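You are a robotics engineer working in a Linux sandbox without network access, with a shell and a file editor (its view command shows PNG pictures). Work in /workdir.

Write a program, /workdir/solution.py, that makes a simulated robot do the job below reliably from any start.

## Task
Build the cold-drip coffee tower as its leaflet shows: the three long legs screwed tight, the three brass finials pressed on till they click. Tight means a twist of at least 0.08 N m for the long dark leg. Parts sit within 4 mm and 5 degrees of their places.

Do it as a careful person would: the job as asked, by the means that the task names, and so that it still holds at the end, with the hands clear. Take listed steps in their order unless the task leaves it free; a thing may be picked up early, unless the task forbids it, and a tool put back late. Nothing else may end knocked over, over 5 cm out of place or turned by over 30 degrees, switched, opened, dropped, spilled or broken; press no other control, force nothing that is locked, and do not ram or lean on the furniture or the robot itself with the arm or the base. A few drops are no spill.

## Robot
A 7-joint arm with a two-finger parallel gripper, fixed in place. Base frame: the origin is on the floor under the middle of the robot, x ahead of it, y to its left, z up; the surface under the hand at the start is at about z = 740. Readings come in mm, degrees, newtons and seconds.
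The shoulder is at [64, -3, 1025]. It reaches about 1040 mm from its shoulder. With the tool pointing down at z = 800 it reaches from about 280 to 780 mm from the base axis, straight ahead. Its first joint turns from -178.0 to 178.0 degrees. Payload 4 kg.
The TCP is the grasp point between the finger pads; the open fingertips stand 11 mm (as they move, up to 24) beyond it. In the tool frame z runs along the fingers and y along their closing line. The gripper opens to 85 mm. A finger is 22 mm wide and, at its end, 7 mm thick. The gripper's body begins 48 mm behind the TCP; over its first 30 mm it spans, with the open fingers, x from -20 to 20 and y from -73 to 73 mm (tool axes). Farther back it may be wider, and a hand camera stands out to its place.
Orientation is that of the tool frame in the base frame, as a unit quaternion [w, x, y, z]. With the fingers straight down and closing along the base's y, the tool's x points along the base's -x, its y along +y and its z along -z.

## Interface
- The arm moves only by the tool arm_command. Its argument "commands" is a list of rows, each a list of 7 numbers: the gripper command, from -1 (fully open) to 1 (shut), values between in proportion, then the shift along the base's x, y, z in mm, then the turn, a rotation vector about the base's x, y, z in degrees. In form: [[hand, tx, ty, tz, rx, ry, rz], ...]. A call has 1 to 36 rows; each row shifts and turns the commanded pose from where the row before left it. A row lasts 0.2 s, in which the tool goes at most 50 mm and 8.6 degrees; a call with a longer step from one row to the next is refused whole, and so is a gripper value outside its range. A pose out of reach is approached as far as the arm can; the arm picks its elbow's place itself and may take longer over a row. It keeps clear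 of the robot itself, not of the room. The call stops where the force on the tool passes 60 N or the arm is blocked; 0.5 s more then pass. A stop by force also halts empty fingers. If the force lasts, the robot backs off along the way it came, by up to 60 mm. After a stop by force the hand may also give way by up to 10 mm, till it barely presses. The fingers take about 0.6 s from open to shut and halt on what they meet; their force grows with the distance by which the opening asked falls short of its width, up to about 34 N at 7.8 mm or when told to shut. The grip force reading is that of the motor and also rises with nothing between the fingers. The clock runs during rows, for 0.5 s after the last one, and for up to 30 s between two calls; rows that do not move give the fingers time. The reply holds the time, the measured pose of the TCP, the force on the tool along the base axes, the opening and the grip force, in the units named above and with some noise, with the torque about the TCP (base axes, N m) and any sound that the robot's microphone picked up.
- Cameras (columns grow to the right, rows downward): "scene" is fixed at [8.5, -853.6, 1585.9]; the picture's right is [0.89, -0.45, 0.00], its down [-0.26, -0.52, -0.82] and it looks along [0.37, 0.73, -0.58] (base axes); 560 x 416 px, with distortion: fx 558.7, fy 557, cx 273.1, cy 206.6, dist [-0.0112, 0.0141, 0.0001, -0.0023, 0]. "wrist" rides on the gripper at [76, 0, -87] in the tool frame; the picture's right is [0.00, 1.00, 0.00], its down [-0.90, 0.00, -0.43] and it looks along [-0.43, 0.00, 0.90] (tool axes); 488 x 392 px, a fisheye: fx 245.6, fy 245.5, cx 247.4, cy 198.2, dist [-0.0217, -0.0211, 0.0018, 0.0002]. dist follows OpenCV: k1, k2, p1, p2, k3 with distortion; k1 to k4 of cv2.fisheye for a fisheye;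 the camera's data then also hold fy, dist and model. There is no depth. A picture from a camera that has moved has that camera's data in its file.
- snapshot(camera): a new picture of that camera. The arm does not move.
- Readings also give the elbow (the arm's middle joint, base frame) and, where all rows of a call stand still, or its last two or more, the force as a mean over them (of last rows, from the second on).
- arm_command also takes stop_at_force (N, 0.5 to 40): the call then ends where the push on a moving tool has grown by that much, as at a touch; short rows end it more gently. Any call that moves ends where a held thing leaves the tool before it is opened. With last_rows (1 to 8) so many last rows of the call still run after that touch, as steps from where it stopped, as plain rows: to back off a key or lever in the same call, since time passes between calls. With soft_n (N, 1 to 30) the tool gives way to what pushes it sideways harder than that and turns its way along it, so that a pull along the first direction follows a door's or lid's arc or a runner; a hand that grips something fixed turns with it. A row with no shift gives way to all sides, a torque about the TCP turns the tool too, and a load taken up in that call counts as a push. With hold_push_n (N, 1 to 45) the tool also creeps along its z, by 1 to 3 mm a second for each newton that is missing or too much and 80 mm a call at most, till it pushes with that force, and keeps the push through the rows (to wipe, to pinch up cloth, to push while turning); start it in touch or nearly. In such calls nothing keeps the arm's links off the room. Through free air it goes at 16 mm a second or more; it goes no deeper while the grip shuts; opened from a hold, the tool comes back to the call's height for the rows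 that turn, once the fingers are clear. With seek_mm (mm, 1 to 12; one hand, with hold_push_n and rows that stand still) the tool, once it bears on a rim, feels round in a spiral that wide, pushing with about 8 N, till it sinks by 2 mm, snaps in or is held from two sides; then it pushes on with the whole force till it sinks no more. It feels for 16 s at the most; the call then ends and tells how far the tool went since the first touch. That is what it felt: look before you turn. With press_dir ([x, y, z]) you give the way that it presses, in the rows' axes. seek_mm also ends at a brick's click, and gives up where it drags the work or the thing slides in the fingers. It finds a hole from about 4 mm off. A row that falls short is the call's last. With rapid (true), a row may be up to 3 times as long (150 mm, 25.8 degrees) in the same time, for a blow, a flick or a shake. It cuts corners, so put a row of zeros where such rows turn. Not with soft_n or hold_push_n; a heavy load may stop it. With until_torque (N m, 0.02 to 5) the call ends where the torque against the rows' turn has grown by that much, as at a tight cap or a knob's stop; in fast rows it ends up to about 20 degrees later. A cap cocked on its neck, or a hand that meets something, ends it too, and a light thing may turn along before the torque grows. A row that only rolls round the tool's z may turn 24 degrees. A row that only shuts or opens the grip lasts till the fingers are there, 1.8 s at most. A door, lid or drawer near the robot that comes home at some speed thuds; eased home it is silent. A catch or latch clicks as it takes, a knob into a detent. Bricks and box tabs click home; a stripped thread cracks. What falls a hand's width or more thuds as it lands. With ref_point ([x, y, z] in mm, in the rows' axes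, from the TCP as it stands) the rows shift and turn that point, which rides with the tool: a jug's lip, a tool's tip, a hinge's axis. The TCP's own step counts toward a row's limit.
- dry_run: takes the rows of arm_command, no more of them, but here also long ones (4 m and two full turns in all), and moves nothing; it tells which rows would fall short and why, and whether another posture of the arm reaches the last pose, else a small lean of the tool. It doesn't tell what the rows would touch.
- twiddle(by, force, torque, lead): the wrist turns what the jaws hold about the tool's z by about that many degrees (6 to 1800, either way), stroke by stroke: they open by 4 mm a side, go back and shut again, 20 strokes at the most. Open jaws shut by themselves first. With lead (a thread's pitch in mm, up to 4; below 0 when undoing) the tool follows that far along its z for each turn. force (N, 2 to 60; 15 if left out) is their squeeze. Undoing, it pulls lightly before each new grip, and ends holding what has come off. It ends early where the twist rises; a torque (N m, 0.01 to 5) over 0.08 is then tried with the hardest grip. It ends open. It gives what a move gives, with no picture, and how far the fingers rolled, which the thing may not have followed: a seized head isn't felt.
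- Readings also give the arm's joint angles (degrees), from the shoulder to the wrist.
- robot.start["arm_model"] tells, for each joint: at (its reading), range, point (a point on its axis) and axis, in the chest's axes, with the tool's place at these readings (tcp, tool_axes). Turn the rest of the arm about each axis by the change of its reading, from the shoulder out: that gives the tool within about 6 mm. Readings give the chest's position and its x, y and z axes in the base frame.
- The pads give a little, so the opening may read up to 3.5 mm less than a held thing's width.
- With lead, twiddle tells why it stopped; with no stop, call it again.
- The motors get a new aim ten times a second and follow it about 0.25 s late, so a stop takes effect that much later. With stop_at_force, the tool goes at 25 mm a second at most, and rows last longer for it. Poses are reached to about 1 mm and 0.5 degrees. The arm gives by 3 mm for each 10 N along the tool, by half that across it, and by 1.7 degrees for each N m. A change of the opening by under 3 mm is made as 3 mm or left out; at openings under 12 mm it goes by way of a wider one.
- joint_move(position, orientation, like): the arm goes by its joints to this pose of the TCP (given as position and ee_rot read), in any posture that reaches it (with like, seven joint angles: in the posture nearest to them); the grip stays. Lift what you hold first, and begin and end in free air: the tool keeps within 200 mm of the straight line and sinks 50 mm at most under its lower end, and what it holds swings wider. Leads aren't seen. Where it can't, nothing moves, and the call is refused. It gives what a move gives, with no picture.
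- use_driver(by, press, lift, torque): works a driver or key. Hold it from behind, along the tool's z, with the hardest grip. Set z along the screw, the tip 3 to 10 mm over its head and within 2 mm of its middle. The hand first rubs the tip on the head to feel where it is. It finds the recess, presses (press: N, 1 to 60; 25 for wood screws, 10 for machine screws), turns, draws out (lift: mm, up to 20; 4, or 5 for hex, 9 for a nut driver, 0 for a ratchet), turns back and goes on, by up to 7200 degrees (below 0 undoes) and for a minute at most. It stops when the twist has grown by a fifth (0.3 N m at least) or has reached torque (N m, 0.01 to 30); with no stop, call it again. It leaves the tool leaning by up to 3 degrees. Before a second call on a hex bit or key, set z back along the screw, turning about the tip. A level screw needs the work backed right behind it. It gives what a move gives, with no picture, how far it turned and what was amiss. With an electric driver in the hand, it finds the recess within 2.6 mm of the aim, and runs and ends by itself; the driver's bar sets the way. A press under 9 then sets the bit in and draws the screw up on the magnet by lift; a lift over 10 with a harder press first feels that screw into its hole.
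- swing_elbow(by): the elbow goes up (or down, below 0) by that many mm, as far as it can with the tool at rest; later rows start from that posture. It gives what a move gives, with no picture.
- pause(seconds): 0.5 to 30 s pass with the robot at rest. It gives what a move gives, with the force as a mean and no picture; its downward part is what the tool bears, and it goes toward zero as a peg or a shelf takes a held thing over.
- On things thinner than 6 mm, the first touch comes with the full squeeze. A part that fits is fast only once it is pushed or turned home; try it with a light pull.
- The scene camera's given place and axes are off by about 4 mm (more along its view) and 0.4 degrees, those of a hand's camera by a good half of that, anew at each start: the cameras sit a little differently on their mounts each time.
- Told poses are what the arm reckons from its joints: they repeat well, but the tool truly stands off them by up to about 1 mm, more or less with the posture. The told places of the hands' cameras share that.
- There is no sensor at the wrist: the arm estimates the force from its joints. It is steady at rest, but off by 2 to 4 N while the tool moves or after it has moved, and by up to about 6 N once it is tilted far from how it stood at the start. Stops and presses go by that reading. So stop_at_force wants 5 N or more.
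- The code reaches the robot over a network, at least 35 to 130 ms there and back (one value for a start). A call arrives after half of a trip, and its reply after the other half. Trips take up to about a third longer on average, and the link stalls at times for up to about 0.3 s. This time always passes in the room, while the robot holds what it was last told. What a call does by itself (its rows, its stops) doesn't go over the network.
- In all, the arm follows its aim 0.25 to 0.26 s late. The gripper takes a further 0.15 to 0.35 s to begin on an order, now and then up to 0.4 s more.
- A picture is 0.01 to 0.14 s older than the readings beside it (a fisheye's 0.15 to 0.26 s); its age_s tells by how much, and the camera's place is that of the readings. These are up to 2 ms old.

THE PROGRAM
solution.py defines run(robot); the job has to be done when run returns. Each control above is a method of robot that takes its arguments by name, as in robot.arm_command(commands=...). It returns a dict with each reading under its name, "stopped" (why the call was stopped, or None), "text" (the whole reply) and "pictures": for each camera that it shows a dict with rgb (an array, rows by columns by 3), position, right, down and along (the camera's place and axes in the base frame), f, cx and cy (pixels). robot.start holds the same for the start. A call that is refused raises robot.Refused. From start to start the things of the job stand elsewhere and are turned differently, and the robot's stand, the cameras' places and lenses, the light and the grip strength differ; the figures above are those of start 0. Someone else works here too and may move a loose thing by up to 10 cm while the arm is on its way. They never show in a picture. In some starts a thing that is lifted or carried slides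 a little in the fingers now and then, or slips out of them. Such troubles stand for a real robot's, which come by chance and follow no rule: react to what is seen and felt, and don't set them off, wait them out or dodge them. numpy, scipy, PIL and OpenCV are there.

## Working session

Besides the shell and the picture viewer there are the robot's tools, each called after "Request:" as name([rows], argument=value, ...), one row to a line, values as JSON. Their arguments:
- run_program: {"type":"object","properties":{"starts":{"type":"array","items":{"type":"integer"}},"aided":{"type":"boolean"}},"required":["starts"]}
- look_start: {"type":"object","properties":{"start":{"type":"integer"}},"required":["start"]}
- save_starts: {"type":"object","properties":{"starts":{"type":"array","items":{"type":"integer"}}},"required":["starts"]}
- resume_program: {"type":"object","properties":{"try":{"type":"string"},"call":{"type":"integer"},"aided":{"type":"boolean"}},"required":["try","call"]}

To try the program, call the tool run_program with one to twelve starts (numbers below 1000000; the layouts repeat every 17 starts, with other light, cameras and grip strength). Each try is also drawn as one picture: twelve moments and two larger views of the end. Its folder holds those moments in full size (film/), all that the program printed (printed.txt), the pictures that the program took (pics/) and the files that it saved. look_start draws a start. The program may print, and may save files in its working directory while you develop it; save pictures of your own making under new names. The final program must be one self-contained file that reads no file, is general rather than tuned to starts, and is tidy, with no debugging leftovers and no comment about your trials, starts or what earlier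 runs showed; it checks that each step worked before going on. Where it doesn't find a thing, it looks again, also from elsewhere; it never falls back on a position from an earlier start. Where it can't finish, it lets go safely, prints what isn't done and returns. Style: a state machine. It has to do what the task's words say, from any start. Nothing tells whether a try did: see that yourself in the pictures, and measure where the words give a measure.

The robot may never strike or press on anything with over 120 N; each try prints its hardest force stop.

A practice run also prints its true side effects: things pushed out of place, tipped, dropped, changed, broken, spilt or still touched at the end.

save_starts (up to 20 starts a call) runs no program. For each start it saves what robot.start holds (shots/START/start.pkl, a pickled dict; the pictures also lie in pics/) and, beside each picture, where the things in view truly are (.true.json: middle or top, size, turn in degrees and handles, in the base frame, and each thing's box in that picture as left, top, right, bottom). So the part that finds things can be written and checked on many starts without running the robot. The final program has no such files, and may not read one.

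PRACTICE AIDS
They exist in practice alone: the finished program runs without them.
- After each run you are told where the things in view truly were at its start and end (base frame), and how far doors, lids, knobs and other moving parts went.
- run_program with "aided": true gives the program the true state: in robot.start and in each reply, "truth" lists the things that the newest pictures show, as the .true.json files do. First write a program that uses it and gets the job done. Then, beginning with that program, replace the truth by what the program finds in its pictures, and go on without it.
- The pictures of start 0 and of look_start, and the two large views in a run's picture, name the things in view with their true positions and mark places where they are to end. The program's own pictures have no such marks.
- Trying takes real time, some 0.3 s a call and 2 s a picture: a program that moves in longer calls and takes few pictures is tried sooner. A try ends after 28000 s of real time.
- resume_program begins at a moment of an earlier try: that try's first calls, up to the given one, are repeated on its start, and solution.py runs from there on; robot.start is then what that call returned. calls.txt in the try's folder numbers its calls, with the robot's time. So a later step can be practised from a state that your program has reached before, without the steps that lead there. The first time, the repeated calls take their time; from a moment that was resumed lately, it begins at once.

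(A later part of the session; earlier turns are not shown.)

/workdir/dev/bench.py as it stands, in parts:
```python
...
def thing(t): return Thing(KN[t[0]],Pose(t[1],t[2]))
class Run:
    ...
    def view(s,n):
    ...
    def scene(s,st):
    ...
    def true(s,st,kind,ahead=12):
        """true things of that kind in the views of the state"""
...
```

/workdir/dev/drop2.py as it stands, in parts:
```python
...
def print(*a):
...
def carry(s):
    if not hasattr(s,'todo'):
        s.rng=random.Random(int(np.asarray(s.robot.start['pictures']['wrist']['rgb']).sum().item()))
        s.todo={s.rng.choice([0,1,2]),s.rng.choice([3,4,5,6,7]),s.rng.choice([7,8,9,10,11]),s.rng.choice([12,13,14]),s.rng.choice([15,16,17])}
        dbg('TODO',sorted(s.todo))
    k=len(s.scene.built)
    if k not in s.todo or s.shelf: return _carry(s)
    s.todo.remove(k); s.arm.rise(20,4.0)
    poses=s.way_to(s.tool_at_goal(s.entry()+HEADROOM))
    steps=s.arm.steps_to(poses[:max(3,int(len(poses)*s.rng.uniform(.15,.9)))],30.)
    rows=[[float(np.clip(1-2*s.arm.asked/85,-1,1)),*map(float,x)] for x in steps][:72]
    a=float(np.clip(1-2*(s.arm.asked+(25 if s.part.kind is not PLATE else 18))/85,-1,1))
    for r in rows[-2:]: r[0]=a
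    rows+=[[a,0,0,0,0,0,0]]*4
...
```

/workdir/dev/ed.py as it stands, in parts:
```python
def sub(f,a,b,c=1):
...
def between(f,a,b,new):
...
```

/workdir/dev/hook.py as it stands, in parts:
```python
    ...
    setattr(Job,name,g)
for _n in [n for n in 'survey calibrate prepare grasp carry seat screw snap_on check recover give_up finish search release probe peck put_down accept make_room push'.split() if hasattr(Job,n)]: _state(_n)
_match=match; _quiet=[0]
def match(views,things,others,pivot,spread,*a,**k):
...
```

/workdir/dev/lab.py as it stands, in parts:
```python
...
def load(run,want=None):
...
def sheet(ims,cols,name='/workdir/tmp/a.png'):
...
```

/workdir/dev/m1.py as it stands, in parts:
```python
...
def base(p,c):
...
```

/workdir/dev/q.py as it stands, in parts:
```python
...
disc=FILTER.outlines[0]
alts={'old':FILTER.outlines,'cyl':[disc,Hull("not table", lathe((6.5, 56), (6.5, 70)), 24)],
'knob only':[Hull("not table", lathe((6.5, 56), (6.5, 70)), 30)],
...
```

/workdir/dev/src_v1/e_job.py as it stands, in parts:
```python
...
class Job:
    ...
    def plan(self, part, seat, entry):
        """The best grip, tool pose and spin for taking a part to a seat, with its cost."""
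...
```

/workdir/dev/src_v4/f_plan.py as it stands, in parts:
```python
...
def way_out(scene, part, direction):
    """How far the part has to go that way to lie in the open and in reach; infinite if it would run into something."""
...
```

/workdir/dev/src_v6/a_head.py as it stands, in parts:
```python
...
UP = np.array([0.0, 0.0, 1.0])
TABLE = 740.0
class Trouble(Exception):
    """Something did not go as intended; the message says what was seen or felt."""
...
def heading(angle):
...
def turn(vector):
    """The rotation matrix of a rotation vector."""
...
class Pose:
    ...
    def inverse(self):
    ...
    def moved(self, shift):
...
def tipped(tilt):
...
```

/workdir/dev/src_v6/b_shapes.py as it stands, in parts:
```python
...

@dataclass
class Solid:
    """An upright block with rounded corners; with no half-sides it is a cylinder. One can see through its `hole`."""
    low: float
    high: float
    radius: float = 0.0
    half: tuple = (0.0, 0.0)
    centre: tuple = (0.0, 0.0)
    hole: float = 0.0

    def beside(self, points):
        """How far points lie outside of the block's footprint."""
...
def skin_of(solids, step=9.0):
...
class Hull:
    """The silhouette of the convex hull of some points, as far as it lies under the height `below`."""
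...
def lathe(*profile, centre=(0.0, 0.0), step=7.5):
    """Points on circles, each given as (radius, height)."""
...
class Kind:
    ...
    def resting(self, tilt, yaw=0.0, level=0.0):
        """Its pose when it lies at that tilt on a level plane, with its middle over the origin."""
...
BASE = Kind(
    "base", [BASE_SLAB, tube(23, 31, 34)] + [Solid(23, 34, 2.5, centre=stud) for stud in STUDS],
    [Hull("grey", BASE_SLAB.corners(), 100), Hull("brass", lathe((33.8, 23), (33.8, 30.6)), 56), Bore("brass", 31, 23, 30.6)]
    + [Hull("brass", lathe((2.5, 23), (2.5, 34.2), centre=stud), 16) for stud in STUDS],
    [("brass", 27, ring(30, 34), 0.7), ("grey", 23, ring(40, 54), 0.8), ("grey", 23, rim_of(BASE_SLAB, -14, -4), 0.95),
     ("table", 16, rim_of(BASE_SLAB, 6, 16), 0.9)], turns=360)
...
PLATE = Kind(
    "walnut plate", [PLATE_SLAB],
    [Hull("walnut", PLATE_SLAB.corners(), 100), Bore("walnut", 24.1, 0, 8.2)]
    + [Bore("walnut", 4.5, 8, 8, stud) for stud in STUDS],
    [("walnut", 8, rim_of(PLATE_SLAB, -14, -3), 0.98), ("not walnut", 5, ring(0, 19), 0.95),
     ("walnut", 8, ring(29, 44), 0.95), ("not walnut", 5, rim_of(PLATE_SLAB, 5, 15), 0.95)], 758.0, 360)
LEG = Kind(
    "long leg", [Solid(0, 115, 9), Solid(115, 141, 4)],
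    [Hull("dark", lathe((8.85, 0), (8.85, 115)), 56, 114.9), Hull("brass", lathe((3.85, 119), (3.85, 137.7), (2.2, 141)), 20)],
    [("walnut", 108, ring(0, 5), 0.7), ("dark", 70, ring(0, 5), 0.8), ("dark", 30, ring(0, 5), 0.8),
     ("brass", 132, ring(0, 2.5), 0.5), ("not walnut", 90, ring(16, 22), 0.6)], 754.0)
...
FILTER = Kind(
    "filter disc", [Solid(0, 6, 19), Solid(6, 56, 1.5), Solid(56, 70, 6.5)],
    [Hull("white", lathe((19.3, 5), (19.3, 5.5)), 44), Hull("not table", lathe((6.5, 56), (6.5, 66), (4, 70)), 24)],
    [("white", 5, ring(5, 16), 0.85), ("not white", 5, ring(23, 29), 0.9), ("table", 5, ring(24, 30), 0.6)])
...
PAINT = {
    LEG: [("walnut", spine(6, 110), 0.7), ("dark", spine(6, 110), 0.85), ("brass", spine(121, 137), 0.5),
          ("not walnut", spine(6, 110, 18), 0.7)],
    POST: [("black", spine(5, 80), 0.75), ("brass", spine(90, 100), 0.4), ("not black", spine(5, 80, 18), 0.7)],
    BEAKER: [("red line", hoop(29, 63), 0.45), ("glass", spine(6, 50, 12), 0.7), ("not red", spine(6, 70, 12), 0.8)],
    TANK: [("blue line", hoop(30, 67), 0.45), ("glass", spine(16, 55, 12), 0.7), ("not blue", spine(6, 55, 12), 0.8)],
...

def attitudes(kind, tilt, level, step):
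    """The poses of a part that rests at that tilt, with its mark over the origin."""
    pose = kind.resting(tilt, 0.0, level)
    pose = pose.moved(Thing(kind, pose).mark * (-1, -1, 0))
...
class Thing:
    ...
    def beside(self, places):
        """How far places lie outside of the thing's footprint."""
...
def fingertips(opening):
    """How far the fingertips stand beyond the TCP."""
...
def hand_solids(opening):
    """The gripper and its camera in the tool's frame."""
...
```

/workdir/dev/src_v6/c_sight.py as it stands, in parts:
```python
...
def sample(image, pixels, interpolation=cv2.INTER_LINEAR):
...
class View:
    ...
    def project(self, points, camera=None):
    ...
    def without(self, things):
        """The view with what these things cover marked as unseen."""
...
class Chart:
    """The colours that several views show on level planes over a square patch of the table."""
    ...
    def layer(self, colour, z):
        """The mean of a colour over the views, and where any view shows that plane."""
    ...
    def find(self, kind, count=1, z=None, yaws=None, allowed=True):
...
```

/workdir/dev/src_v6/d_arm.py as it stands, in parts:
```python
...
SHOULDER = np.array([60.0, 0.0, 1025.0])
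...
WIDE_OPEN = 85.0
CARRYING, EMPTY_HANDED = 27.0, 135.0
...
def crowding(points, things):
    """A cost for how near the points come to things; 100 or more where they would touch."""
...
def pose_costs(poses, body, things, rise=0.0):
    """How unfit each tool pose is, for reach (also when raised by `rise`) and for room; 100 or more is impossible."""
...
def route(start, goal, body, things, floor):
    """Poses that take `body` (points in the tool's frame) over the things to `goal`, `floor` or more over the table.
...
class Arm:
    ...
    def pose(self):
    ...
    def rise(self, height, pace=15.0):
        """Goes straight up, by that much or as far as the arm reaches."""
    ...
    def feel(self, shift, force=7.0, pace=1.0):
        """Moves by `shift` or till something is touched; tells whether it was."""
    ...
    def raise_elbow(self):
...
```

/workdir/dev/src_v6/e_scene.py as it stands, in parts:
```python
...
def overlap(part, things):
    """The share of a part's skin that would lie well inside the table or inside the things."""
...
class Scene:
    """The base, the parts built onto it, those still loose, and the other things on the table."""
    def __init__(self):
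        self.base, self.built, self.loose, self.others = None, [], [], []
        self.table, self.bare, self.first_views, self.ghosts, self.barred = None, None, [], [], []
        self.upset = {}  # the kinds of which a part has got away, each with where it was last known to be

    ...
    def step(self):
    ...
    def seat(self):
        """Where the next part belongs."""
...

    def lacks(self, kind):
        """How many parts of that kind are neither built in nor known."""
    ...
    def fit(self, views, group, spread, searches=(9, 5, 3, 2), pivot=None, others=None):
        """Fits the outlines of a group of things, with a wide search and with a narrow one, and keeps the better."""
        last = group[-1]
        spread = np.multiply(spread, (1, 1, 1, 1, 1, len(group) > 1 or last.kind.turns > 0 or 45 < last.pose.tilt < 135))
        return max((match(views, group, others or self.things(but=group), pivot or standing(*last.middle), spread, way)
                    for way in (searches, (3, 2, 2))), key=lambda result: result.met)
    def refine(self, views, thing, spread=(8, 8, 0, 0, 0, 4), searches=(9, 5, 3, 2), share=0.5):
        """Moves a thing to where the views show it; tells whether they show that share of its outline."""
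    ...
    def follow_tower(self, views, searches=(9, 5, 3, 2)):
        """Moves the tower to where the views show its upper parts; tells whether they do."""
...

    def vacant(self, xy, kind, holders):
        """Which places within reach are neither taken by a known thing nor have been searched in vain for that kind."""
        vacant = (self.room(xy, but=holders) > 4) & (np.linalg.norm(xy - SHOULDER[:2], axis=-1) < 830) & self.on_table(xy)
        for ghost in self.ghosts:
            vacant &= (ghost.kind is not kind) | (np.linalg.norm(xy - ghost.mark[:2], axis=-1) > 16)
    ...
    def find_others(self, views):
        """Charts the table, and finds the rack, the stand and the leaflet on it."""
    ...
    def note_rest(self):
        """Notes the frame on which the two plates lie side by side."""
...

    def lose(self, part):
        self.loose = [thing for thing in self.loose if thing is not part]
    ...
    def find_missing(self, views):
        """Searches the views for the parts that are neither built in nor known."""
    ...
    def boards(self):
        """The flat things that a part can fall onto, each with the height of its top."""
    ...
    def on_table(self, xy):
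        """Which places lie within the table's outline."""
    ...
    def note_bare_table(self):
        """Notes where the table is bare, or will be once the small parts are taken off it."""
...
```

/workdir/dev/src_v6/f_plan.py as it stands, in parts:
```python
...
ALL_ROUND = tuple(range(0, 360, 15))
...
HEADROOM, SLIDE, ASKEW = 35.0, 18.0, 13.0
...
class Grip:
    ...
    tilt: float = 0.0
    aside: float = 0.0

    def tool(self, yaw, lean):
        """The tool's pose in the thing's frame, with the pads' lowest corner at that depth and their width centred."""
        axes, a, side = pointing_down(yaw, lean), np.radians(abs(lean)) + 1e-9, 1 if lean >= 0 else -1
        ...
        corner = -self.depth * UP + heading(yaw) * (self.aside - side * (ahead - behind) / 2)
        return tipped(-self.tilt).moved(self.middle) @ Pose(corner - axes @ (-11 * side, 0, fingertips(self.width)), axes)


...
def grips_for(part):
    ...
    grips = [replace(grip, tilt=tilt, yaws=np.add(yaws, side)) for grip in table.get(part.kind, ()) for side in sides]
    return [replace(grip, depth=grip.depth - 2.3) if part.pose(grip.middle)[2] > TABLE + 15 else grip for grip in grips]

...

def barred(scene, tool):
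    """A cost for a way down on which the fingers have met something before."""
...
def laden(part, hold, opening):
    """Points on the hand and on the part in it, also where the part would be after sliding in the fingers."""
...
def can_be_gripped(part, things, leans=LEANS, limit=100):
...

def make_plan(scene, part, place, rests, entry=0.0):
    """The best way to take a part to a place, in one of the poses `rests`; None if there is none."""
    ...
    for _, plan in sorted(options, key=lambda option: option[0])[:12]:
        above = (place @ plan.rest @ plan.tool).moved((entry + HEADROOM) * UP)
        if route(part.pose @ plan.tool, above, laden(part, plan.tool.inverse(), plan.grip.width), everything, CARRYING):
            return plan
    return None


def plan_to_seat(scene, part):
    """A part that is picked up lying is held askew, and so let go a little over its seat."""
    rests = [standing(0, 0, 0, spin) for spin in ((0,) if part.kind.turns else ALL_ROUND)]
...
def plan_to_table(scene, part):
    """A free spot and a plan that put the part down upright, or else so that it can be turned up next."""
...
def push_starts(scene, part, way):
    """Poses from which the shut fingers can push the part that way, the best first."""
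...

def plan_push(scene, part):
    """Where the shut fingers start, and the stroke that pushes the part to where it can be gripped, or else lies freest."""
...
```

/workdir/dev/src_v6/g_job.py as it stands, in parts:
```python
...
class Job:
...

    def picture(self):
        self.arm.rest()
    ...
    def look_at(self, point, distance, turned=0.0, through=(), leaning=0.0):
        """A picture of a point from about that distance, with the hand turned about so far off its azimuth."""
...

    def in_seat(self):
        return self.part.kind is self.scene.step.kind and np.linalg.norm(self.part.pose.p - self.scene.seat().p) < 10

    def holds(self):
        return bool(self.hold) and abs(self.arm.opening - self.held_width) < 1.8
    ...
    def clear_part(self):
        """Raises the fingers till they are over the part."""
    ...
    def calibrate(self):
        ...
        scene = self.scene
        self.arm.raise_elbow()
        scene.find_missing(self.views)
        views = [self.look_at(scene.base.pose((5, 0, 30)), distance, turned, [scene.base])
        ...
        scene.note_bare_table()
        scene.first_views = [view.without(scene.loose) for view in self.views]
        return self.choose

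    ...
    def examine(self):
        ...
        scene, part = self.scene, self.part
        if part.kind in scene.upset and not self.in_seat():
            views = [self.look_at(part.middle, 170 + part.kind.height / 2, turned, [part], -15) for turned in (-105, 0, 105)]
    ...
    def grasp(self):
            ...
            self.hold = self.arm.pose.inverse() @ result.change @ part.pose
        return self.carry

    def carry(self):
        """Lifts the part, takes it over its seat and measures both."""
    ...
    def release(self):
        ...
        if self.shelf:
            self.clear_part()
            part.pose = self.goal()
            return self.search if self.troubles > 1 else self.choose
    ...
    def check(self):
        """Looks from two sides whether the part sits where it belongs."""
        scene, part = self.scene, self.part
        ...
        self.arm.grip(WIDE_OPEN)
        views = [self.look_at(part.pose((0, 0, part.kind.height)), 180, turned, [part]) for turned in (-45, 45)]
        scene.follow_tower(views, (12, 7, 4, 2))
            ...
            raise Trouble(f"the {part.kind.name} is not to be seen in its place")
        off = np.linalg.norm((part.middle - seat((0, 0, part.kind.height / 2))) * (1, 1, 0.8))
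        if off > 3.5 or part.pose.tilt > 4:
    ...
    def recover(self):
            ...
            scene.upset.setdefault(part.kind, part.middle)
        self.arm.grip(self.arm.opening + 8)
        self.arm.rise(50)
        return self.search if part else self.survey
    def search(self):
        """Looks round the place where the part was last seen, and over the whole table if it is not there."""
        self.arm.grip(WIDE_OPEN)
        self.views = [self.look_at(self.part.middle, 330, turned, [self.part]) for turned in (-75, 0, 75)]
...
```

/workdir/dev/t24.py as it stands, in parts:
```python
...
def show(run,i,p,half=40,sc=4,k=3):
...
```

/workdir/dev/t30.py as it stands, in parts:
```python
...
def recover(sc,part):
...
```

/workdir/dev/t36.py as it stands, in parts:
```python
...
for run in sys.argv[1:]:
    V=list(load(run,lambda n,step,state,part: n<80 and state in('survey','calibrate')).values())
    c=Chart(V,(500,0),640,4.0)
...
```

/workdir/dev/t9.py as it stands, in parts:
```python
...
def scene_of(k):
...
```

```bash
cd /workdir/dev; cat > /tmp/e.py <<'E'
from ed import *
# ---- C: the filter in its seat
sub('b_shapes.py','Hull("not table", lathe((6.5, 56), (6.5, 66), (4, 70)), 24)]','Hull("not table", lathe((6.5, 56), (6.5, 70)), 24)]')
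sub('b_shapes.py','''

def attitudes(''','''
# Outlines that show when a part is in its seat, where these are not its usual ones.
SEATED = {FILTER: [Hull("white", lathe((6.3, 69.9), (6.3, 70)), 30)]}


def attitudes(''')
sub('e_scene.py','''    def lacks(self, kind):''','''    def in_seat(self, part):
        return part.kind is self.step.kind and np.linalg.norm(part.pose.p - self.seat().p) < 10

    def lacks(self, kind):''')
sub('e_scene.py','''        last = group[-1]
''','''        last, others = group[-1], others or self.things(but=group)
        if last.kind in SEATED and self.in_seat(last):
            group = [Thing(replace(last.kind, outlines=SEATED[last.kind]), last.pose)]
''')
sub('e_scene.py','match(views, group, others or self.things(but=group), pivot','match(views, group, others, pivot')
between('g_job.py','    def in_seat(self):','    def holds(self):','')
sub('g_job.py','self.in_seat()','self.scene.in_seat(part)',0)
sub('g_job.py','if part.kind in scene.upset and not self.scene.in_seat(part):','if part.kind in scene.upset and not scene.in_seat(part):')
between('g_job.py','        views = [self.look_at(part.pose((0, 0, part.kind.height)), 180','        off = np.linalg.norm((part.middle - seat','''        for sides in ((-45, 45), (-100, 0, 100)):
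            views = [self.look_at(part.pose((0, 0, part.kind.height)), 180, turned, [part]) for turned in sides]
            scene.follow_tower(views, (12, 7, 4, 2))
            part.pose = seat = scene.seat()
            if scene.refine(views, part, (2, 2, 0.5, 2, 2, 2), (5, 3, 2, 2), share=0.38):
                break
        else:
            raise Trouble(f"the {part.kind.name} is not to be seen in its place")
''')
sub('g_job.py','"""Looks from two sides whether','"""Looks from several sides whether')
# ---- A: open only where there is room
sub('g_job.py','''    def picture(self):''','''    def open_wide(self):
        """Opens the hand, after rising to where the fingers have room for that."""
        heights = np.arange(0, 300, 10)
        points = self.arm.pose(skin_of(hand_solids(WIDE_OPEN))) + np.outer(heights, UP)[:, None]
        height = heights[np.argmax(crowding(points, self.scene.things()) < 100)]
        if height:
            self.arm.rise(height + 5)
        self.arm.grip(WIDE_OPEN)

    def picture(self):''')
sub('g_job.py','''        self.arm.raise_elbow()
        self.arm.grip(WIDE_OPEN)''','''        self.open_wide()
        self.arm.raise_elbow()''')
sub('g_job.py','''        self.clear_part()
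        self.arm.grip(WIDE_OPEN)''','''        self.clear_part()
        self.open_wide()''')
sub('g_job.py','''is not there."""
        self.arm.grip(WIDE_OPEN)''','''is not there."""
        self.open_wide()''')
sub('g_job.py','''        self.arm.grip(self.arm.opening + 8)
        self.arm.rise(50)''','''        if self.arm.opening > self.arm.asked + 1:
            self.arm.grip(self.arm.opening + 8)
        self.arm.rise(50)''')
# ---- D: search only where the table was clear
sub('e_scene.py','''        self.table, self.bare, self.first_views, self.ghosts, self.barred = None, None, [], [], []
''','''        self.table, self.bare, self.ghosts, self.barred = None, None, [], []
        self.first_views, self.first_table, self.counted = [], None, []
''')
between('e_scene.py','    def vacant(self','        for ghost in self.ghosts:','''    def was_clear(self, xy, kind):
        """Which places were bare table at the start, or white worktop, on which only a white part would not show."""
        green, seen = self.first_table.layer("table", TABLE)
        white = self.first_table.layer("white", TABLE)[0] * (kind is not FILTER)
        cells = (xy - self.first_table.xy[0, 0]) / self.first_table.cell
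        return sample(cv2.blur(seen - green - white, (7, 7)), cells[..., ::-1]) < 0.4

    def vacant(self, xy, kind, holders):
        """Which places within reach a part of that kind may have got to, and have not been searched in vain."""
        vacant = (self.room(xy, but=holders) > 4) & (np.linalg.norm(xy - SHOULDER[:2], axis=-1) < 830)
        if kind in self.counted:
            vacant &= self.was_clear(xy, kind) | np.any([holder.beside(xy) < 16 for holder in holders], axis=0)
''')
sub('e_scene.py','''    def lose(self, part):''','''    def note_start(self, views):
        """Notes how the table looks without the parts, and of which kinds all have been found."""
        self.first_views = [view.without(self.loose) for view in views]
        self.first_table = Chart(self.first_views, self.base.pose.p, 600, 4.0)
        self.counted = [kind for kind in PAINT if not self.lacks(kind)]

    def lose(self, part):''')
sub('g_job.py','''        scene.first_views = [view.without(scene.loose) for view in self.views]
''','''        scene.note_start(self.views)
''')
# ---- E: grips rolled about a lying part
sub('f_plan.py','''    aside: float = 0.0

''','''    aside: float = 0.0
    roll: float = 0.0

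''')
sub('f_plan.py','''        return tipped(-self.tilt).moved(self.middle) @ Pose(corner - axes @ (-11 * side, 0, fingertips(self.width)), axes)
''','''        level = tipped(-self.tilt).moved(self.middle) @ Pose((0, 0, 0), turn([self.roll, 0, 0]))
        return level @ Pose(corner - axes @ (-11 * side, 0, fingertips(self.width)), axes)
''')
between('f_plan.py','''    return [replace(grip, depth=grip.depth - 2.3)''','''@dataclass
class Plan''','''    rolled = [replace(grip, roll=roll, depth=grip.depth - 4.5, play=grip.play - 4, cost=grip.cost + 6)
              for grip in grips for roll in (12, -12) if tilt < 135 and grip.depth > 7]
    return [replace(grip, depth=grip.depth - 2.3) if part.pose(grip.middle)[2] > TABLE + 15 else grip for grip in grips] + rolled


''')
# ---- B: out from under the plates
between('f_plan.py','''@dataclass
class Plan''','def barred(','''@dataclass
class Plan:
    """The grip, the tool's pose in the part's frame, and the part's pose in the frame of the place that it goes to."""
    grip: Grip
    tool: Pose
    rest: Pose
    way_out: np.ndarray = None


''')
sub('f_plan.py','''def make_plan(''','''def way_out(scene, part, plan):
    """The level shift that takes a part out from under the tower's plates, before it can be lifted; None if there is none."""
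    skin, things = part.skin, scene.things(but=[part])
    roofs = [thing for thing in scene.built if thing.kind is PLATE and thing.pose.p[2] > skin[:, 2].min() + 40]
    if scene.in_seat(part) or all(roof.beside(skin).min() > 2 for roof in roofs):
        return np.zeros(3)
    ways, hand = list(heading(np.array(ALL_ROUND))), skin_of(hand_solids(plan.grip.width))
    for length in range(10, 180, 10):
        poses = [part.pose.moved(length * way + 8 * UP) for way in ways]
        costs = pose_costs([pose @ plan.tool for pose in poses], hand, things) if ways else []
        ways = [way for way, pose, cost in zip(ways, poses, costs)
                if cost < 100 and overlap(Thing(part.kind, pose), things) <= overlap(part, things)]
        for way in ways:
            if all(roof.beside(skin + length * way).min() > 14 for roof in roofs):
                return length * way
    return None


def make_plan(''')
between('f_plan.py','''        above = (place @ plan.rest @ plan.tool).moved((entry''','''def plan_to_seat''','''        above = (place @ plan.rest @ plan.tool).moved((entry + HEADROOM) * UP)
        plan.way_out, body = way_out(scene, part, plan), laden(part, plan.tool.inverse(), plan.grip.width)
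        if plan.way_out is not None and route(part.pose.moved(plan.way_out) @ plan.tool, above, body, everything, CARRYING):
            return plan
    return None


''')
sub('g_job.py','''        return self.carry

    def carry(self):''','''        return self.draw_out if self.plan.way_out.any() else self.carry

    def draw_out(self):
        """Takes the part sideways out from under the tower's plates."""
        self.arm.rise(8, 4.0)
        if self.arm.feel(self.plan.way_out, 9.0, 4.0):
            self.part.pose, self.hold = self.arm.pose @ self.hold, None
            raise Trouble(f"the {self.part.kind.name} is caught under the tower's plates")
        return self.carry

    def carry(self):''')
# ---- F: pushes that lead to a plan
between('f_plan.py','def plan_push(',None,'''def is_freed(scene, part, there):
    """Whether the part could be taken up after a push to `there`."""
    after = copy(scene)
    after.loose = [there if thing is part else thing for thing in scene.loose]
    return plan_to_table(after, there)[1] is not None


def plan_push(scene, part):
    """Where the shut fingers start, and the stroke that pushes the part to where it can be gripped, or else lies freest."""
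    things, hand = scene.things(but=[part]), skin_of(hand_solids(0))
    starts = {way: push_starts(scene, part, way) for way in ALL_ROUND}
    best, most_room, trials = None, scene.room(part.skin, but=[part]).mean() + 6, 0
    for length, way in product(range(10, 170, 10), ALL_ROUND):
        if not starts[way]:
            continue
        there, shift = Thing(part.kind, part.pose.moved(length * heading(way))), (length + 8) * heading(way)
        costs = pose_costs([start.moved(shift) for start in starts[way]], hand, things)
        free = (overlap(Thing(part.kind, there.pose.moved(UP)), things) <= overlap(part, things) + 0.01
                and scene.on_table(there.skin[:, :2] + 25 * heading(way)[:2]).all())
        starts[way] = [start for start, cost in zip(starts[way], costs) if free and cost < 60]
        if starts[way] and length >= 30 and trials < 8 and can_be_gripped(there, things, (0, 22, -22, 45, -45), 6):
            trials += 1
            if is_freed(scene, part, there):
                return starts[way][0], shift
        room = scene.room(there.skin, but=[part]).mean()
        if starts[way] and room > most_room:
            best, most_room = (starts[way][0], shift), room
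    return best
''')
E
PYTHONPATH=. python /tmp/e.py; sed -i 's/put_down accept make_room push/put_down accept make_room push draw_out/' hook.py; cd ..; dev/build.sh; cd dev; (python t9.py 0 1 2 3 4 5 6 7 8 > /tmp/t9a.txt 2>&1 &) ; python t9.py 9 10 11 12 13 14 15 16; sleep 20; cat /tmp/t9a.txt
```

```text
9: [early brass f] 0:8 [3 relay 15] 3:-8 !shelf3 4:-8 5:22 L5 !shelf5 6:-8 7:15 8:8 L0 !shelf11 12:15 13:-8 !shelf14 15:8 16:8 17:15 32s
10: 1:8 2:8 3:-8 4:22 L5 !shelf5 7:15 L5 !shelf11 17:15 24s
11: 3:-8 4:15 L5 !shelf5 11:8 L5 !shelf11 12:-15 13:-8 14:-8 17:8 26s
12: 3:-8 4:-8 5:15 L5 !shelf5 8:8 L0 !shelf11 12:22 15:8 16:8 17:15 25s
13: 3:-8 4:-15 L5 !shelf5 L5 !shelf11 13:-15 17:8 27s
14: 3:-8 4:-15 L5 !shelf5 7:22 L5 !shelf11 17:8 24s
15: 3:-8 4:-15 5:8 L5 !shelf5 L5 !shelf11 13:-8 17:15 22s
16: 3:-8 4:-15 5:22 L5 !shelf5 L5 !shelf11 12:-8 13:-8 14:8 17:8 22s
0: 3:-8 4:-15 5:8 L5 !shelf5 L5 !shelf11 12:-8 13:-8 14:-8 26s
1: 3:-8 4:-15 L5 !shelf5 6:8 L5 !shelf11 12:-15 13:-8 17:8 27s
2: 3:-8 4:-15 L5 !shelf5 L5 !shelf11 17:8 25s
3: [early brass f] 3:-8 4:-15 5:15 L5 !shelf5 8:8 L0 !shelf11 12:15 14:15 16:8 17:15 25s
4: 3:-8 4:-15 L5 !shelf5 7:8 L5 !shelf11 12:-15 13:-8 16:-8 24s
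5: 3:-8 4:-15 L5 !shelf5 L5 !shelf11 13:-22 14:-8 17:8 25s
6: 3:-8 4:-15 L5 !shelf5 L5 !shelf11 12:-15 13:-8 17:8 24s
7: 3:-8 4:-8 L5 !shelf5 L5 !shelf11 14:-8 16:-8 23s
```

```bash
cd /workdir/dev; cat > t37.py <<'E'
from t30 import *
sc=scene_of(3); part=[t for t in sc.loose if t.kind is LEG][0]
part.pose=LEG.resting(90,91,TABLE).moved((785,243,0)); print(sc.base.pose.p,sc.base.pose.yaw)
t0=time.time(); print(recover(sc,part),time.time()-t0)
E
python t37.py; (timeout 500 python t30.py "[(k,i,5) for k in (0,3,6,9,12) for i in (0,3,6,7,8,12,15,17)]" > /tmp/t30a.txt 2>&1 &) ; timeout 500 python t30.py "[(k,i,5) for k in (1,4,7,10,16) for i in (2,3,6,7,10,14,15,17)]"; sleep 5; cat /tmp/t30a.txt
```

```text
[577.12 297.26 740.  ] 0.09061070650617395
 t90 t0 OK 9.92629861831665
1 2 5 long leg [453 -34] 90 169  mv mv mv t90 t0 OK 49s
1 3 5 red band [416  92] 180 -76  t90 t0 OK 2s
1 6 5 green fl [683 265] 99 93  t99 t0 OK 3s
1 7 5 filter d [393 -36] 102 -17  t102 t0 OK 4s
1 10 5 short po [425 -35] 90 -6  t90 t0 OK 13s
1 14 5 brass fi [ 487 -162] 90 163  t90 t0 OK 3s
1 15 5 blue ban [441 286] 90 -138  t90 t0 OK 4s
1 17 5 valve pi [422  48] 86 -73  t86 seat OK 4s
4 2 5 long leg [610   5] 90 -82  t0 OK 1s
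4 3 5 red band [477 327] 90 -79  t90 t0 OK 8s
4 6 5 green fl [379 241] 99 -171  mv t0 OK 16s
4 7 5 filter d [630  91] 102 136  t102 t0 OK 5s
4 10 5 short po [610 118] 90 -152  t0 OK 1s
4 14 5 brass fi [429 392] 90 -142  t90 t0 OK 4s
4 15 5 blue ban [323 179] 90 -72  t0 OK 1s
4 17 5 valve pi [377  81] 86 172  t86 seat OK 2s
7 2 5 long leg [ 563 -167] 90 -155  t0 OK 1s
7 3 5 red band [615 207] 90 100  t0 OK 2s
7 6 5 green fl [456 320] 99 38  t99 t0 OK 3s
7 7 5 filter d [607 238] 102 45  t102 t0 OK 3s
7 10 5 short po [466 333] 90 5  t0 OK 2s
7 14 5 brass fi [444 -10] 90 82  t90 t0 OK 6s
7 15 5 blue ban [349 299] 90 119  t0 OK 1s
7 17 5 valve pi [331 -39] 86 8  seat OK 1s
10 2 5 long leg [841 -76] 90 138  t0 OK 1s
10 3 5 red band [727 217] 90 -26  t90 t0 OK 5s
10 6 5 green fl [494 155] 99 -120  t0 OK 1s
10 7 5 filter d [783  21] 102 76  t102 t0 OK 3s
10 10 5 short po [513 155] 90 34  t90 t0 OK 11s
10 14 5 brass fi [ 786 -152] 90 -62  t90 t0 OK 3s
10 15 5 blue ban [446 -13] 90 -175  t90 t0 OK 4s
10 17 5 valve pi [550  11] 180 119  t86 seat OK 3s
16 2 5 long leg [624 142] 90 -173  t0 OK 1s
16 3 5 red band [569 401] 90 112  t0 OK 1s
16 6 5 green fl [437 420] 180 53  t99 t0 OK 2s
16 7 5 filter d [696 198] 102 -103  t0 OK 0s
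16 10 5 short po [497 107] 90 -38  t0 OK 2s
16 14 5 brass fi [715 -42] 90 -117  t0 OK 1s
16 15 5 blue ban [397 386] 90 60  t0 OK 1s
16 17 5 valve pi [505  88] 86 154  seat OK 1s
0 0 5 long leg [656  67] 90 -4  t90 t0 OK 8s
0 3 5 red band [331 198] 90 -54  t0 OK 1s
0 6 5 green fl [369 202] 99 177  t0 OK 1s
0 7 5 filter d [680  96] 102 -54  t102 t0 OK 3s
0 8 5 short po [649 111] 90 -166  t90 t0 OK 10s
0 12 5 brass fi [341  79] 90 50  t90 t0 OK 5s
0 15 5 blue ban [555 312] 90 142  t0 OK 1s
0 17 5 valve pi [426  33] 180 167  t86 seat OK 3s
3 0 5 long leg [787 172] 90 -126  t0 OK 2s
3 3 5 red band [468 396] 90 -89  t90 t0 OK 7s
3 6 5 green fl [408 218] 99 76  t99 t0 OK 4s
3 7 5 filter d [443 125] 102 153  t0 OK 1s
3 8 5 short po [697 232] 90 74  t90 t0 OK 12s
3 12 5 brass fi [674 392] 90 -178  mv FAIL 11s
3 15 5 blue ban [433 288] 180 19  t90 t0 OK 2s
3 17 5 valve pi [504 142] 86 -132  seat OK 0s
6 0 5 long leg [697 -63] 90 -82  t90 t0 OK 14s
6 3 5 red band [469 265] 90 82  push t0 OK 18s
6 6 5 green fl [474 280] 180 115  t99 t0 OK 2s
6 7 5 filter d [647  94] 102 -117  t102 t0 OK 5s
6 8 5 short po [676  81] 90 -8  t90 t0 OK 7s
6 12 5 brass fi [483 -71] 90 29  t0 OK 1s
6 15 5 blue ban [377 176] 90 112  t0 OK 1s
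6 17 5 valve pi [413 -11] 86 -3  push t86 seat OK 20s
9 0 5 long leg [710 101] 90 180  t0 OK 1s
9 3 5 red band [743 305] 90 -67  t0 OK 2s
9 6 5 green fl [614 348] 99 -43  t99 t0 OK 3s
9 7 5 filter d [849  74] 102 30  t102 t0 OK 3s
9 8 5 short po [624  83] 90 11  t90 t0 OK 10s
9 12 5 brass fi [754  95] 90 172  t90 t0 OK 4s
9 15 5 blue ban [541 406] 90 29  t90 t0 OK 4s
9 17 5 valve pi [469  78] 86 -9  push seat OK 12s
```

```bash
cd /workdir/dev; cat replay.py | head -60; cat > t38.py <<'E'
from lab import *
ims=[]
for run in sys.argv[1:]:
    V=list(load(run,lambda n,step,state,part: n<80 and state in('survey','calibrate')).values())
    sc=Scene(); l,p=Chart(V[:11],(520,0),680,4.0).find(BASE)[0]; sc.base=Thing(BASE,p); sc.refine(V[11:14],sc.base)
    sc.find_others(V); sc.find_missing(V); sc.note_rest(); sc.note_bare_table(); sc.note_start(V); print(len(sc.loose),len(sc.counted))
    c=Chart(V,sc.base.pose.p,560,3.0); rgb=0;w=0
    pts=np.dstack([c.xy,np.full(c.xy.shape[:2],TABLE)])
    for v in V:
        u=v.project(pts).astype(np.float32); k=sample(v.open,u)*(400/np.linalg.norm(pts-v.camera.p,axis=-1))**4
        rgb=rgb+k[...,None]*sample(v.picture['rgb'].astype(np.float32),u); w=w+k
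    rgb=(rgb/(w[...,None]+1e-6))
    sc.loose=[t for t in sc.loose if t.kind is PLATE]
    for kind in (FILTER,LEG):
        m=sc.vacant(c.xy,kind,list(sc.boards()))
        ims.append((rgb*(0.35+0.65*m[...,None]))[::-1,::-1].astype(np.uint8))
sheet(ims,4)
E
python t38.py 025_start1 025_start3 025_start12 025_start16
```

```text
import sys,pickle,os
class Refused(Exception): pass
class End(BaseException): pass
def records(run):
    with open(f'/workdir/runs/{run}/rec.pkl','rb') as f:
        while True:
            try: yield pickle.load(f)
            except EOFError: return
class Replay:
    Refused=Refused
    def __init__(s,run): s.it=records(run); s.start=next(s.it)[2]; s.n=0; s.truth={}
    def __getattr__(s,name):
        def call(**k):
            try: n,kk,o=next(s.it)
            except StopIteration: raise End('end')
            if n!=name: raise End(f'diverged at {s.n}: {name} vs {n}')
            s.n+=1; return o
        return call
18 11
18 11
18 11
18 11
```

View /workdir/tmp/a.png

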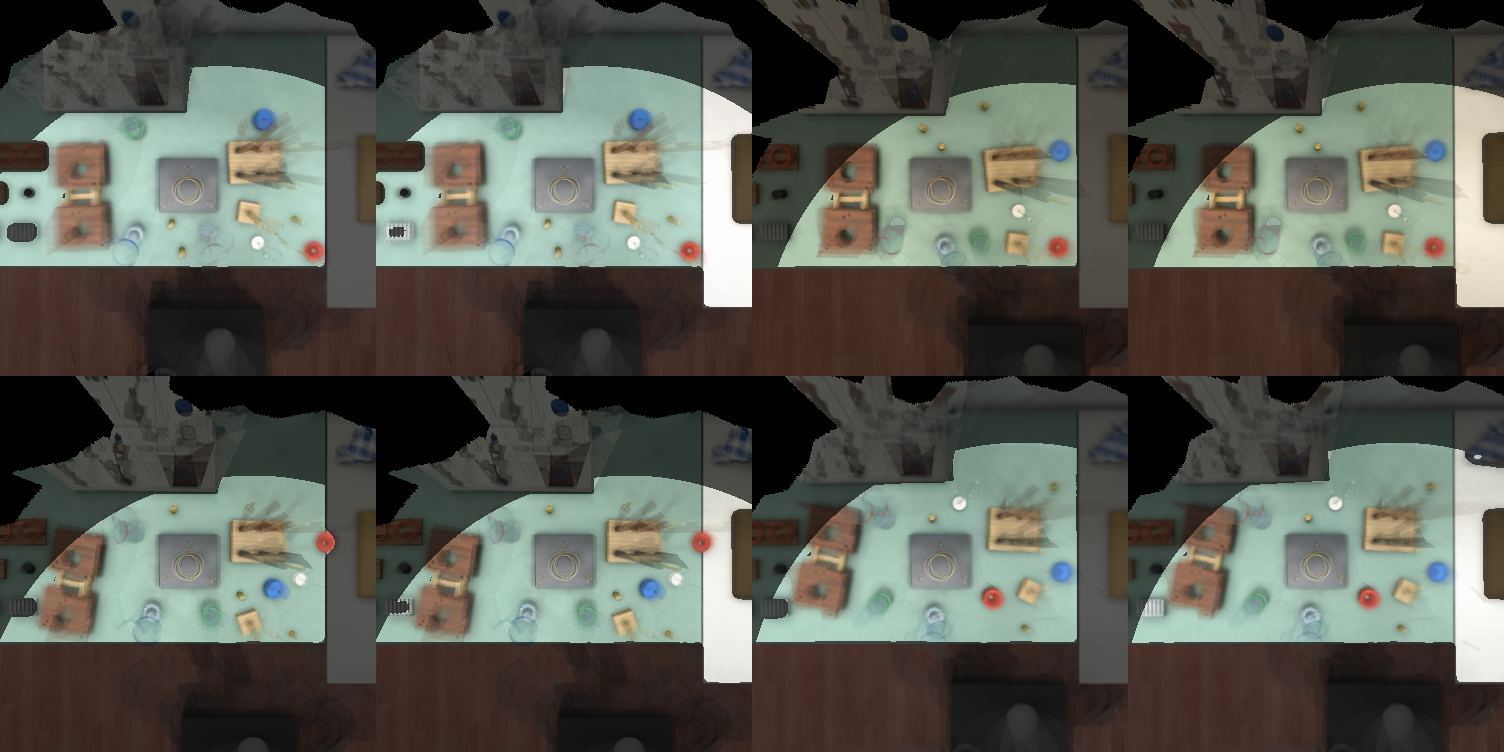

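```bash
cd /workdir; ls shots | tr '\n' ' '; ls shots/12 shots/12/pics; python - <<'E'
import json,glob,numpy as np
for k in sorted(map(int,[p.split('/')[1] for p in glob.glob('shots/*')])):
    T={}
    for f in glob.glob(f'shots/{k}/pics/*.true.json'):
        d=json.load(open(f)); d=d['things'] if isinstance(d,dict) else d
        for t in d: T[(t['name'],tuple(np.round(t['centre'])))]=t
    names=('walnut plate','long dark leg','short black post','brass finial','red banded beaker','blue banded tank','green flanged cylinder','stalked filter disc','valve pin','red funnel lid','blue tank lid')
    L=sorted([(round(float(np.hypot(c[0]-60,c[1]))),n[:10]) for n,c in T if n in names])
    b=[c for n,c in T if 'base' in n]
    print(k,k%17,len(L),L[0],L[-2:],b)
E
```

```text
0 1 10 11 12 13 14 15 16 2 3 4 5 6 7 8 9 shots/12:
pics
start.pkl

shots/12/pics:
000_scene.json
000_scene.png
000_scene.true.json
000_wrist.json
000_wrist.png
000_wrist.true.json
0 0 16 (245, 'brass fini') [(606, 'blue bande'), (683, 'walnut pla')] []
1 1 16 (302, 'brass fini') [(677, 'blue tank '), (680, 'green flan')] []
2 2 16 (302, 'stalked fi') [(668, 'walnut pla'), (688, 'blue tank ')] []
3 3 16 (343, 'red funnel') [(771, 'brass fini'), (794, 'walnut pla')] []
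4 4 16 (256, 'blue tank ') [(711, 'stalked fi'), (719, 'walnut pla')] []
5 5 16 (296, 'brass fini') [(596, 'walnut pla'), (709, 'walnut pla')] []
6 6 16 (261, 'brass fini') [(606, 'stalked fi'), (696, 'walnut pla')] []
7 7 16 (278, 'blue tank ') [(635, 'walnut pla'), (740, 'walnut pla')] []
8 8 16 (332, 'valve pin') [(765, 'red funnel'), (770, 'walnut pla')] []
9 9 16 (415, 'blue tank ') [(760, 'stalked fi'), (814, 'walnut pla')] []
10 10 16 (424, 'blue bande') [(773, 'stalked fi'), (809, 'red funnel')] []
11 11 16 (294, 'brass fini') [(760, 'red funnel'), (771, 'walnut pla')] []
12 12 16 (373, 'brass fini') [(761, 'brass fini'), (787, 'walnut pla')] []
13 13 16 (322, 'valve pin') [(701, 'red funnel'), (706, 'walnut pla')] []
14 14 16 (368, 'green flan') [(684, 'walnut pla'), (796, 'stalked fi')] []
15 15 16 (352, 'blue tank ') [(684, 'stalked fi'), (767, 'walnut pla')] []
16 16 16 (378, 'red funnel') [(722, 'red banded'), (791, 'walnut pla')] []
```

Request:
save_starts(starts=[1009,1026,1043,1060,1010,1027,1044,1061,1003,1020])

```text
shots/1009: start.pkl, pics/000_scene.true.json, pics/000_wrist.true.json
shots/1026: start.pkl, pics/000_scene.true.json, pics/000_wrist.true.json
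shots/1043: start.pkl, pics/000_scene.true.json, pics/000_wrist.true.json
shots/1060: start.pkl, pics/000_scene.true.json, pics/000_wrist.true.json
shots/1010: start.pkl, pics/000_scene.true.json, pics/000_wrist.true.json
shots/1027: start.pkl, pics/000_scene.true.json, pics/000_wrist.true.json
shots/1044: start.pkl, pics/000_scene.true.json, pics/000_wrist.true.json
shots/1061: start.pkl, pics/000_scene.true.json, pics/000_wrist.true.json
shots/1003: start.pkl, pics/000_scene.true.json, pics/000_wrist.true.json
shots/1020: start.pkl, pics/000_scene.true.json, pics/000_wrist.true.json
```

```bash
cd /workdir; python - <<'E'
import json,glob,numpy as np,pickle
for k in sorted(map(int,[p.split('/')[1] for p in glob.glob('shots/*')]),key=lambda k:(k%17,k)):
    if k%17 not in (0,6,7): continue
    T={}
    for f in glob.glob(f'shots/{k}/pics/*.true.json'):
        d=json.load(open(f)); d=d['things'] if isinstance(d,dict) else d
        for t in d: T[(t['name'],tuple(np.round(t['centre'])))]=t
    print(k,k%17,[(n[:6],tuple(map(int,c))) for n,c in sorted(T) if n in('valve pin','red funnel lid','stalked filter disc','walnut plate')],pickle.load(open(f'shots/{k}/start.pkl','rb'))['position'])
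E
```

```text
0 0 [('red fu', (372, -186, 747)), ('stalke', (634, 105, 775)), ('valve ', (337, -9, 804)), ('walnut', (385, 465, 762)), ('walnut', (555, 470, 762))] [263.5, 329.6, 986.8]
1003 0 [('red fu', (372, -186, 747)), ('stalke', (634, 105, 775)), ('valve ', (337, -9, 804)), ('walnut', (385, 465, 762)), ('walnut', (555, 470, 762))] [513.3, -178.1, 998.3]
1020 0 [('red fu', (372, -186, 747)), ('stalke', (634, 105, 775)), ('valve ', (337, -9, 804)), ('walnut', (385, 465, 762)), ('walnut', (555, 470, 762))] [461.8, 287.6, 1046.6]
6 6 [('red fu', (450, -166, 747)), ('stalke', (664, 49, 775)), ('valve ', (358, -102, 804)), ('walnut', (453, 411, 762)), ('walnut', (623, 410, 762))] [452.6, -79.8, 1066.8]
1009 6 [('red fu', (450, -166, 747)), ('stalke', (664, 49, 775)), ('valve ', (358, -102, 804)), ('walnut', (453, 411, 762)), ('walnut', (623, 410, 762))] [457.6, 47.0, 1022.7]
1026 6 [('red fu', (450, -166, 747)), ('stalke', (664, 49, 775)), ('valve ', (358, -102, 804)), ('walnut', (453, 411, 762)), ('walnut', (623, 410, 762))] [331.4, 319.2, 1027.8]
1043 6 [('red fu', (450, -166, 747)), ('stalke', (664, 49, 775)), ('valve ', (358, -102, 804)), ('walnut', (453, 411, 762)), ('walnut', (623, 410, 762))] [370.0, 271.6, 1092.0]
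1060 6 [('red fu', (450, -166, 747)), ('stalke', (664, 49, 775)), ('valve ', (358, -102, 804)), ('walnut', (453, 411, 762)), ('walnut', (623, 410, 762))] [340.2, 396.6, 999.5]
7 7 [('red fu', (430, -77, 747)), ('stalke', (695, 5, 775)), ('valve ', (365, 23, 804)), ('walnut', (428, 517, 762)), ('walnut', (598, 508, 762))] [542.4, 29.5, 989.9]
1010 7 [('red fu', (430, -77, 747)), ('stalke', (695, 5, 775)), ('valve ', (365, 23, 804)), ('walnut', (428, 517, 762)), ('walnut', (598, 508, 762))] [541.7, 45.2, 1010.8]
1027 7 [('red fu', (430, -77, 747)), ('stalke', (695, 5, 775)), ('valve ', (365, 23, 804)), ('walnut', (428, 517, 762)), ('walnut', (598, 508, 762))] [475.2, -72.6, 1071.4]
1044 7 [('red fu', (430, -77, 747)), ('stalke', (695, 5, 775)), ('valve ', (365, 23, 804)), ('walnut', (428, 517, 762)), ('walnut', (598, 508, 762))] [480.9, 252.1, 1030.0]
1061 7 [('red fu', (430, -77, 747)), ('stalke', (695, 5, 775)), ('valve ', (365, 23, 804)), ('walnut', (428, 517, 762)), ('walnut', (598, 508, 762))] [444.0, 121.0, 1066.0]
```

```bash
cd /workdir/dev; rm -rf ../shots/10[0-9][0-9]; sed -i 's/SHOULDER\[:2\], axis=-1) < 830)/SHOULDER[:2], axis=-1) < 950)/' ../src/e_scene.py; grep -n "950" ../src/e_scene.py; sed -i 's/uniform(.15,.9)/uniform(.08,.8)/' drop2_tail.py; cat hook.py drop2_tail.py > drop2.py; cd ..; dev/build.sh drop2; cd dev; cat > t39.py <<'E'
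from lab import *
for run in sys.argv[1:]:
    V=list(load(run,lambda n,step,state,part: n<80 and state in('survey','calibrate')).values())
    sc=Scene(); l,p=Chart(V[:11],(520,0),680,4.0).find(BASE)[0]; sc.base=Thing(BASE,p); sc.refine(V[11:14],sc.base)
    sc.find_others(V); sc.find_missing(V); sc.note_rest()
    far=max(np.linalg.norm(t.pose.p[:2]-SHOULDER[:2]) for t in sc.loose)
    print(run,len(sc.loose),len(sc.others),round(far),flush=True)
E
(python t39.py 025_start1 025_start3 025_start4 025_start8 025_start12 025_start16 024_start0 024_start5 > /tmp/a.txt &); python t39.py 024_start9 023_start14 021_start13 020_start15 019_start10 019_start11 019_start2 019_start6 019_start7; cat /tmp/a.txt
```

```text
133:        vacant = (self.room(xy, but=holders) > 4) & (np.linalg.norm(xy - SHOULDER[:2], axis=-1) < 950)
024_start9 18 4 807
023_start14 18 4 797
021_start13 18 4 702
020_start15 18 4 760
019_start10 18 4 808
019_start11 18 4 762
019_start2 18 4 689
019_start6 18 4 686
019_start7 18 4 733
025_start1 18 4 681
025_start3 18 4 785
025_start4 18 4 713
025_start8 18 4 766
025_start12 18 4 781
025_start16 18 4 787
024_start0 18 4 676
024_start5 18 4 702
```

```bash
cd /workdir; ls -t runs | head -8; tail -5 solution.py; grep -c "draw_out" solution.py; ps aux | grep python | head -5
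```

```text
025_start8
025_start12
025_start1
025_start4
025_start16
025_start3
024_start5
024_start9
        s.arm.note(s.robot.arm_command(commands=rows[:min(n,36)])); rows=rows[min(n,36):]
    s.arm.asked=s.arm.opening
    dbg('DROP',k,s.part.kind.name,'from',(s.arm.pose@s.hold).p,s.arm.heard); s.arm.heard=''
    raise Trouble('dropped')
Job.carry=carry
3
agent    10448  0.0  0.0   4320  2668 ?        S    14:40   0:00 grep python
```

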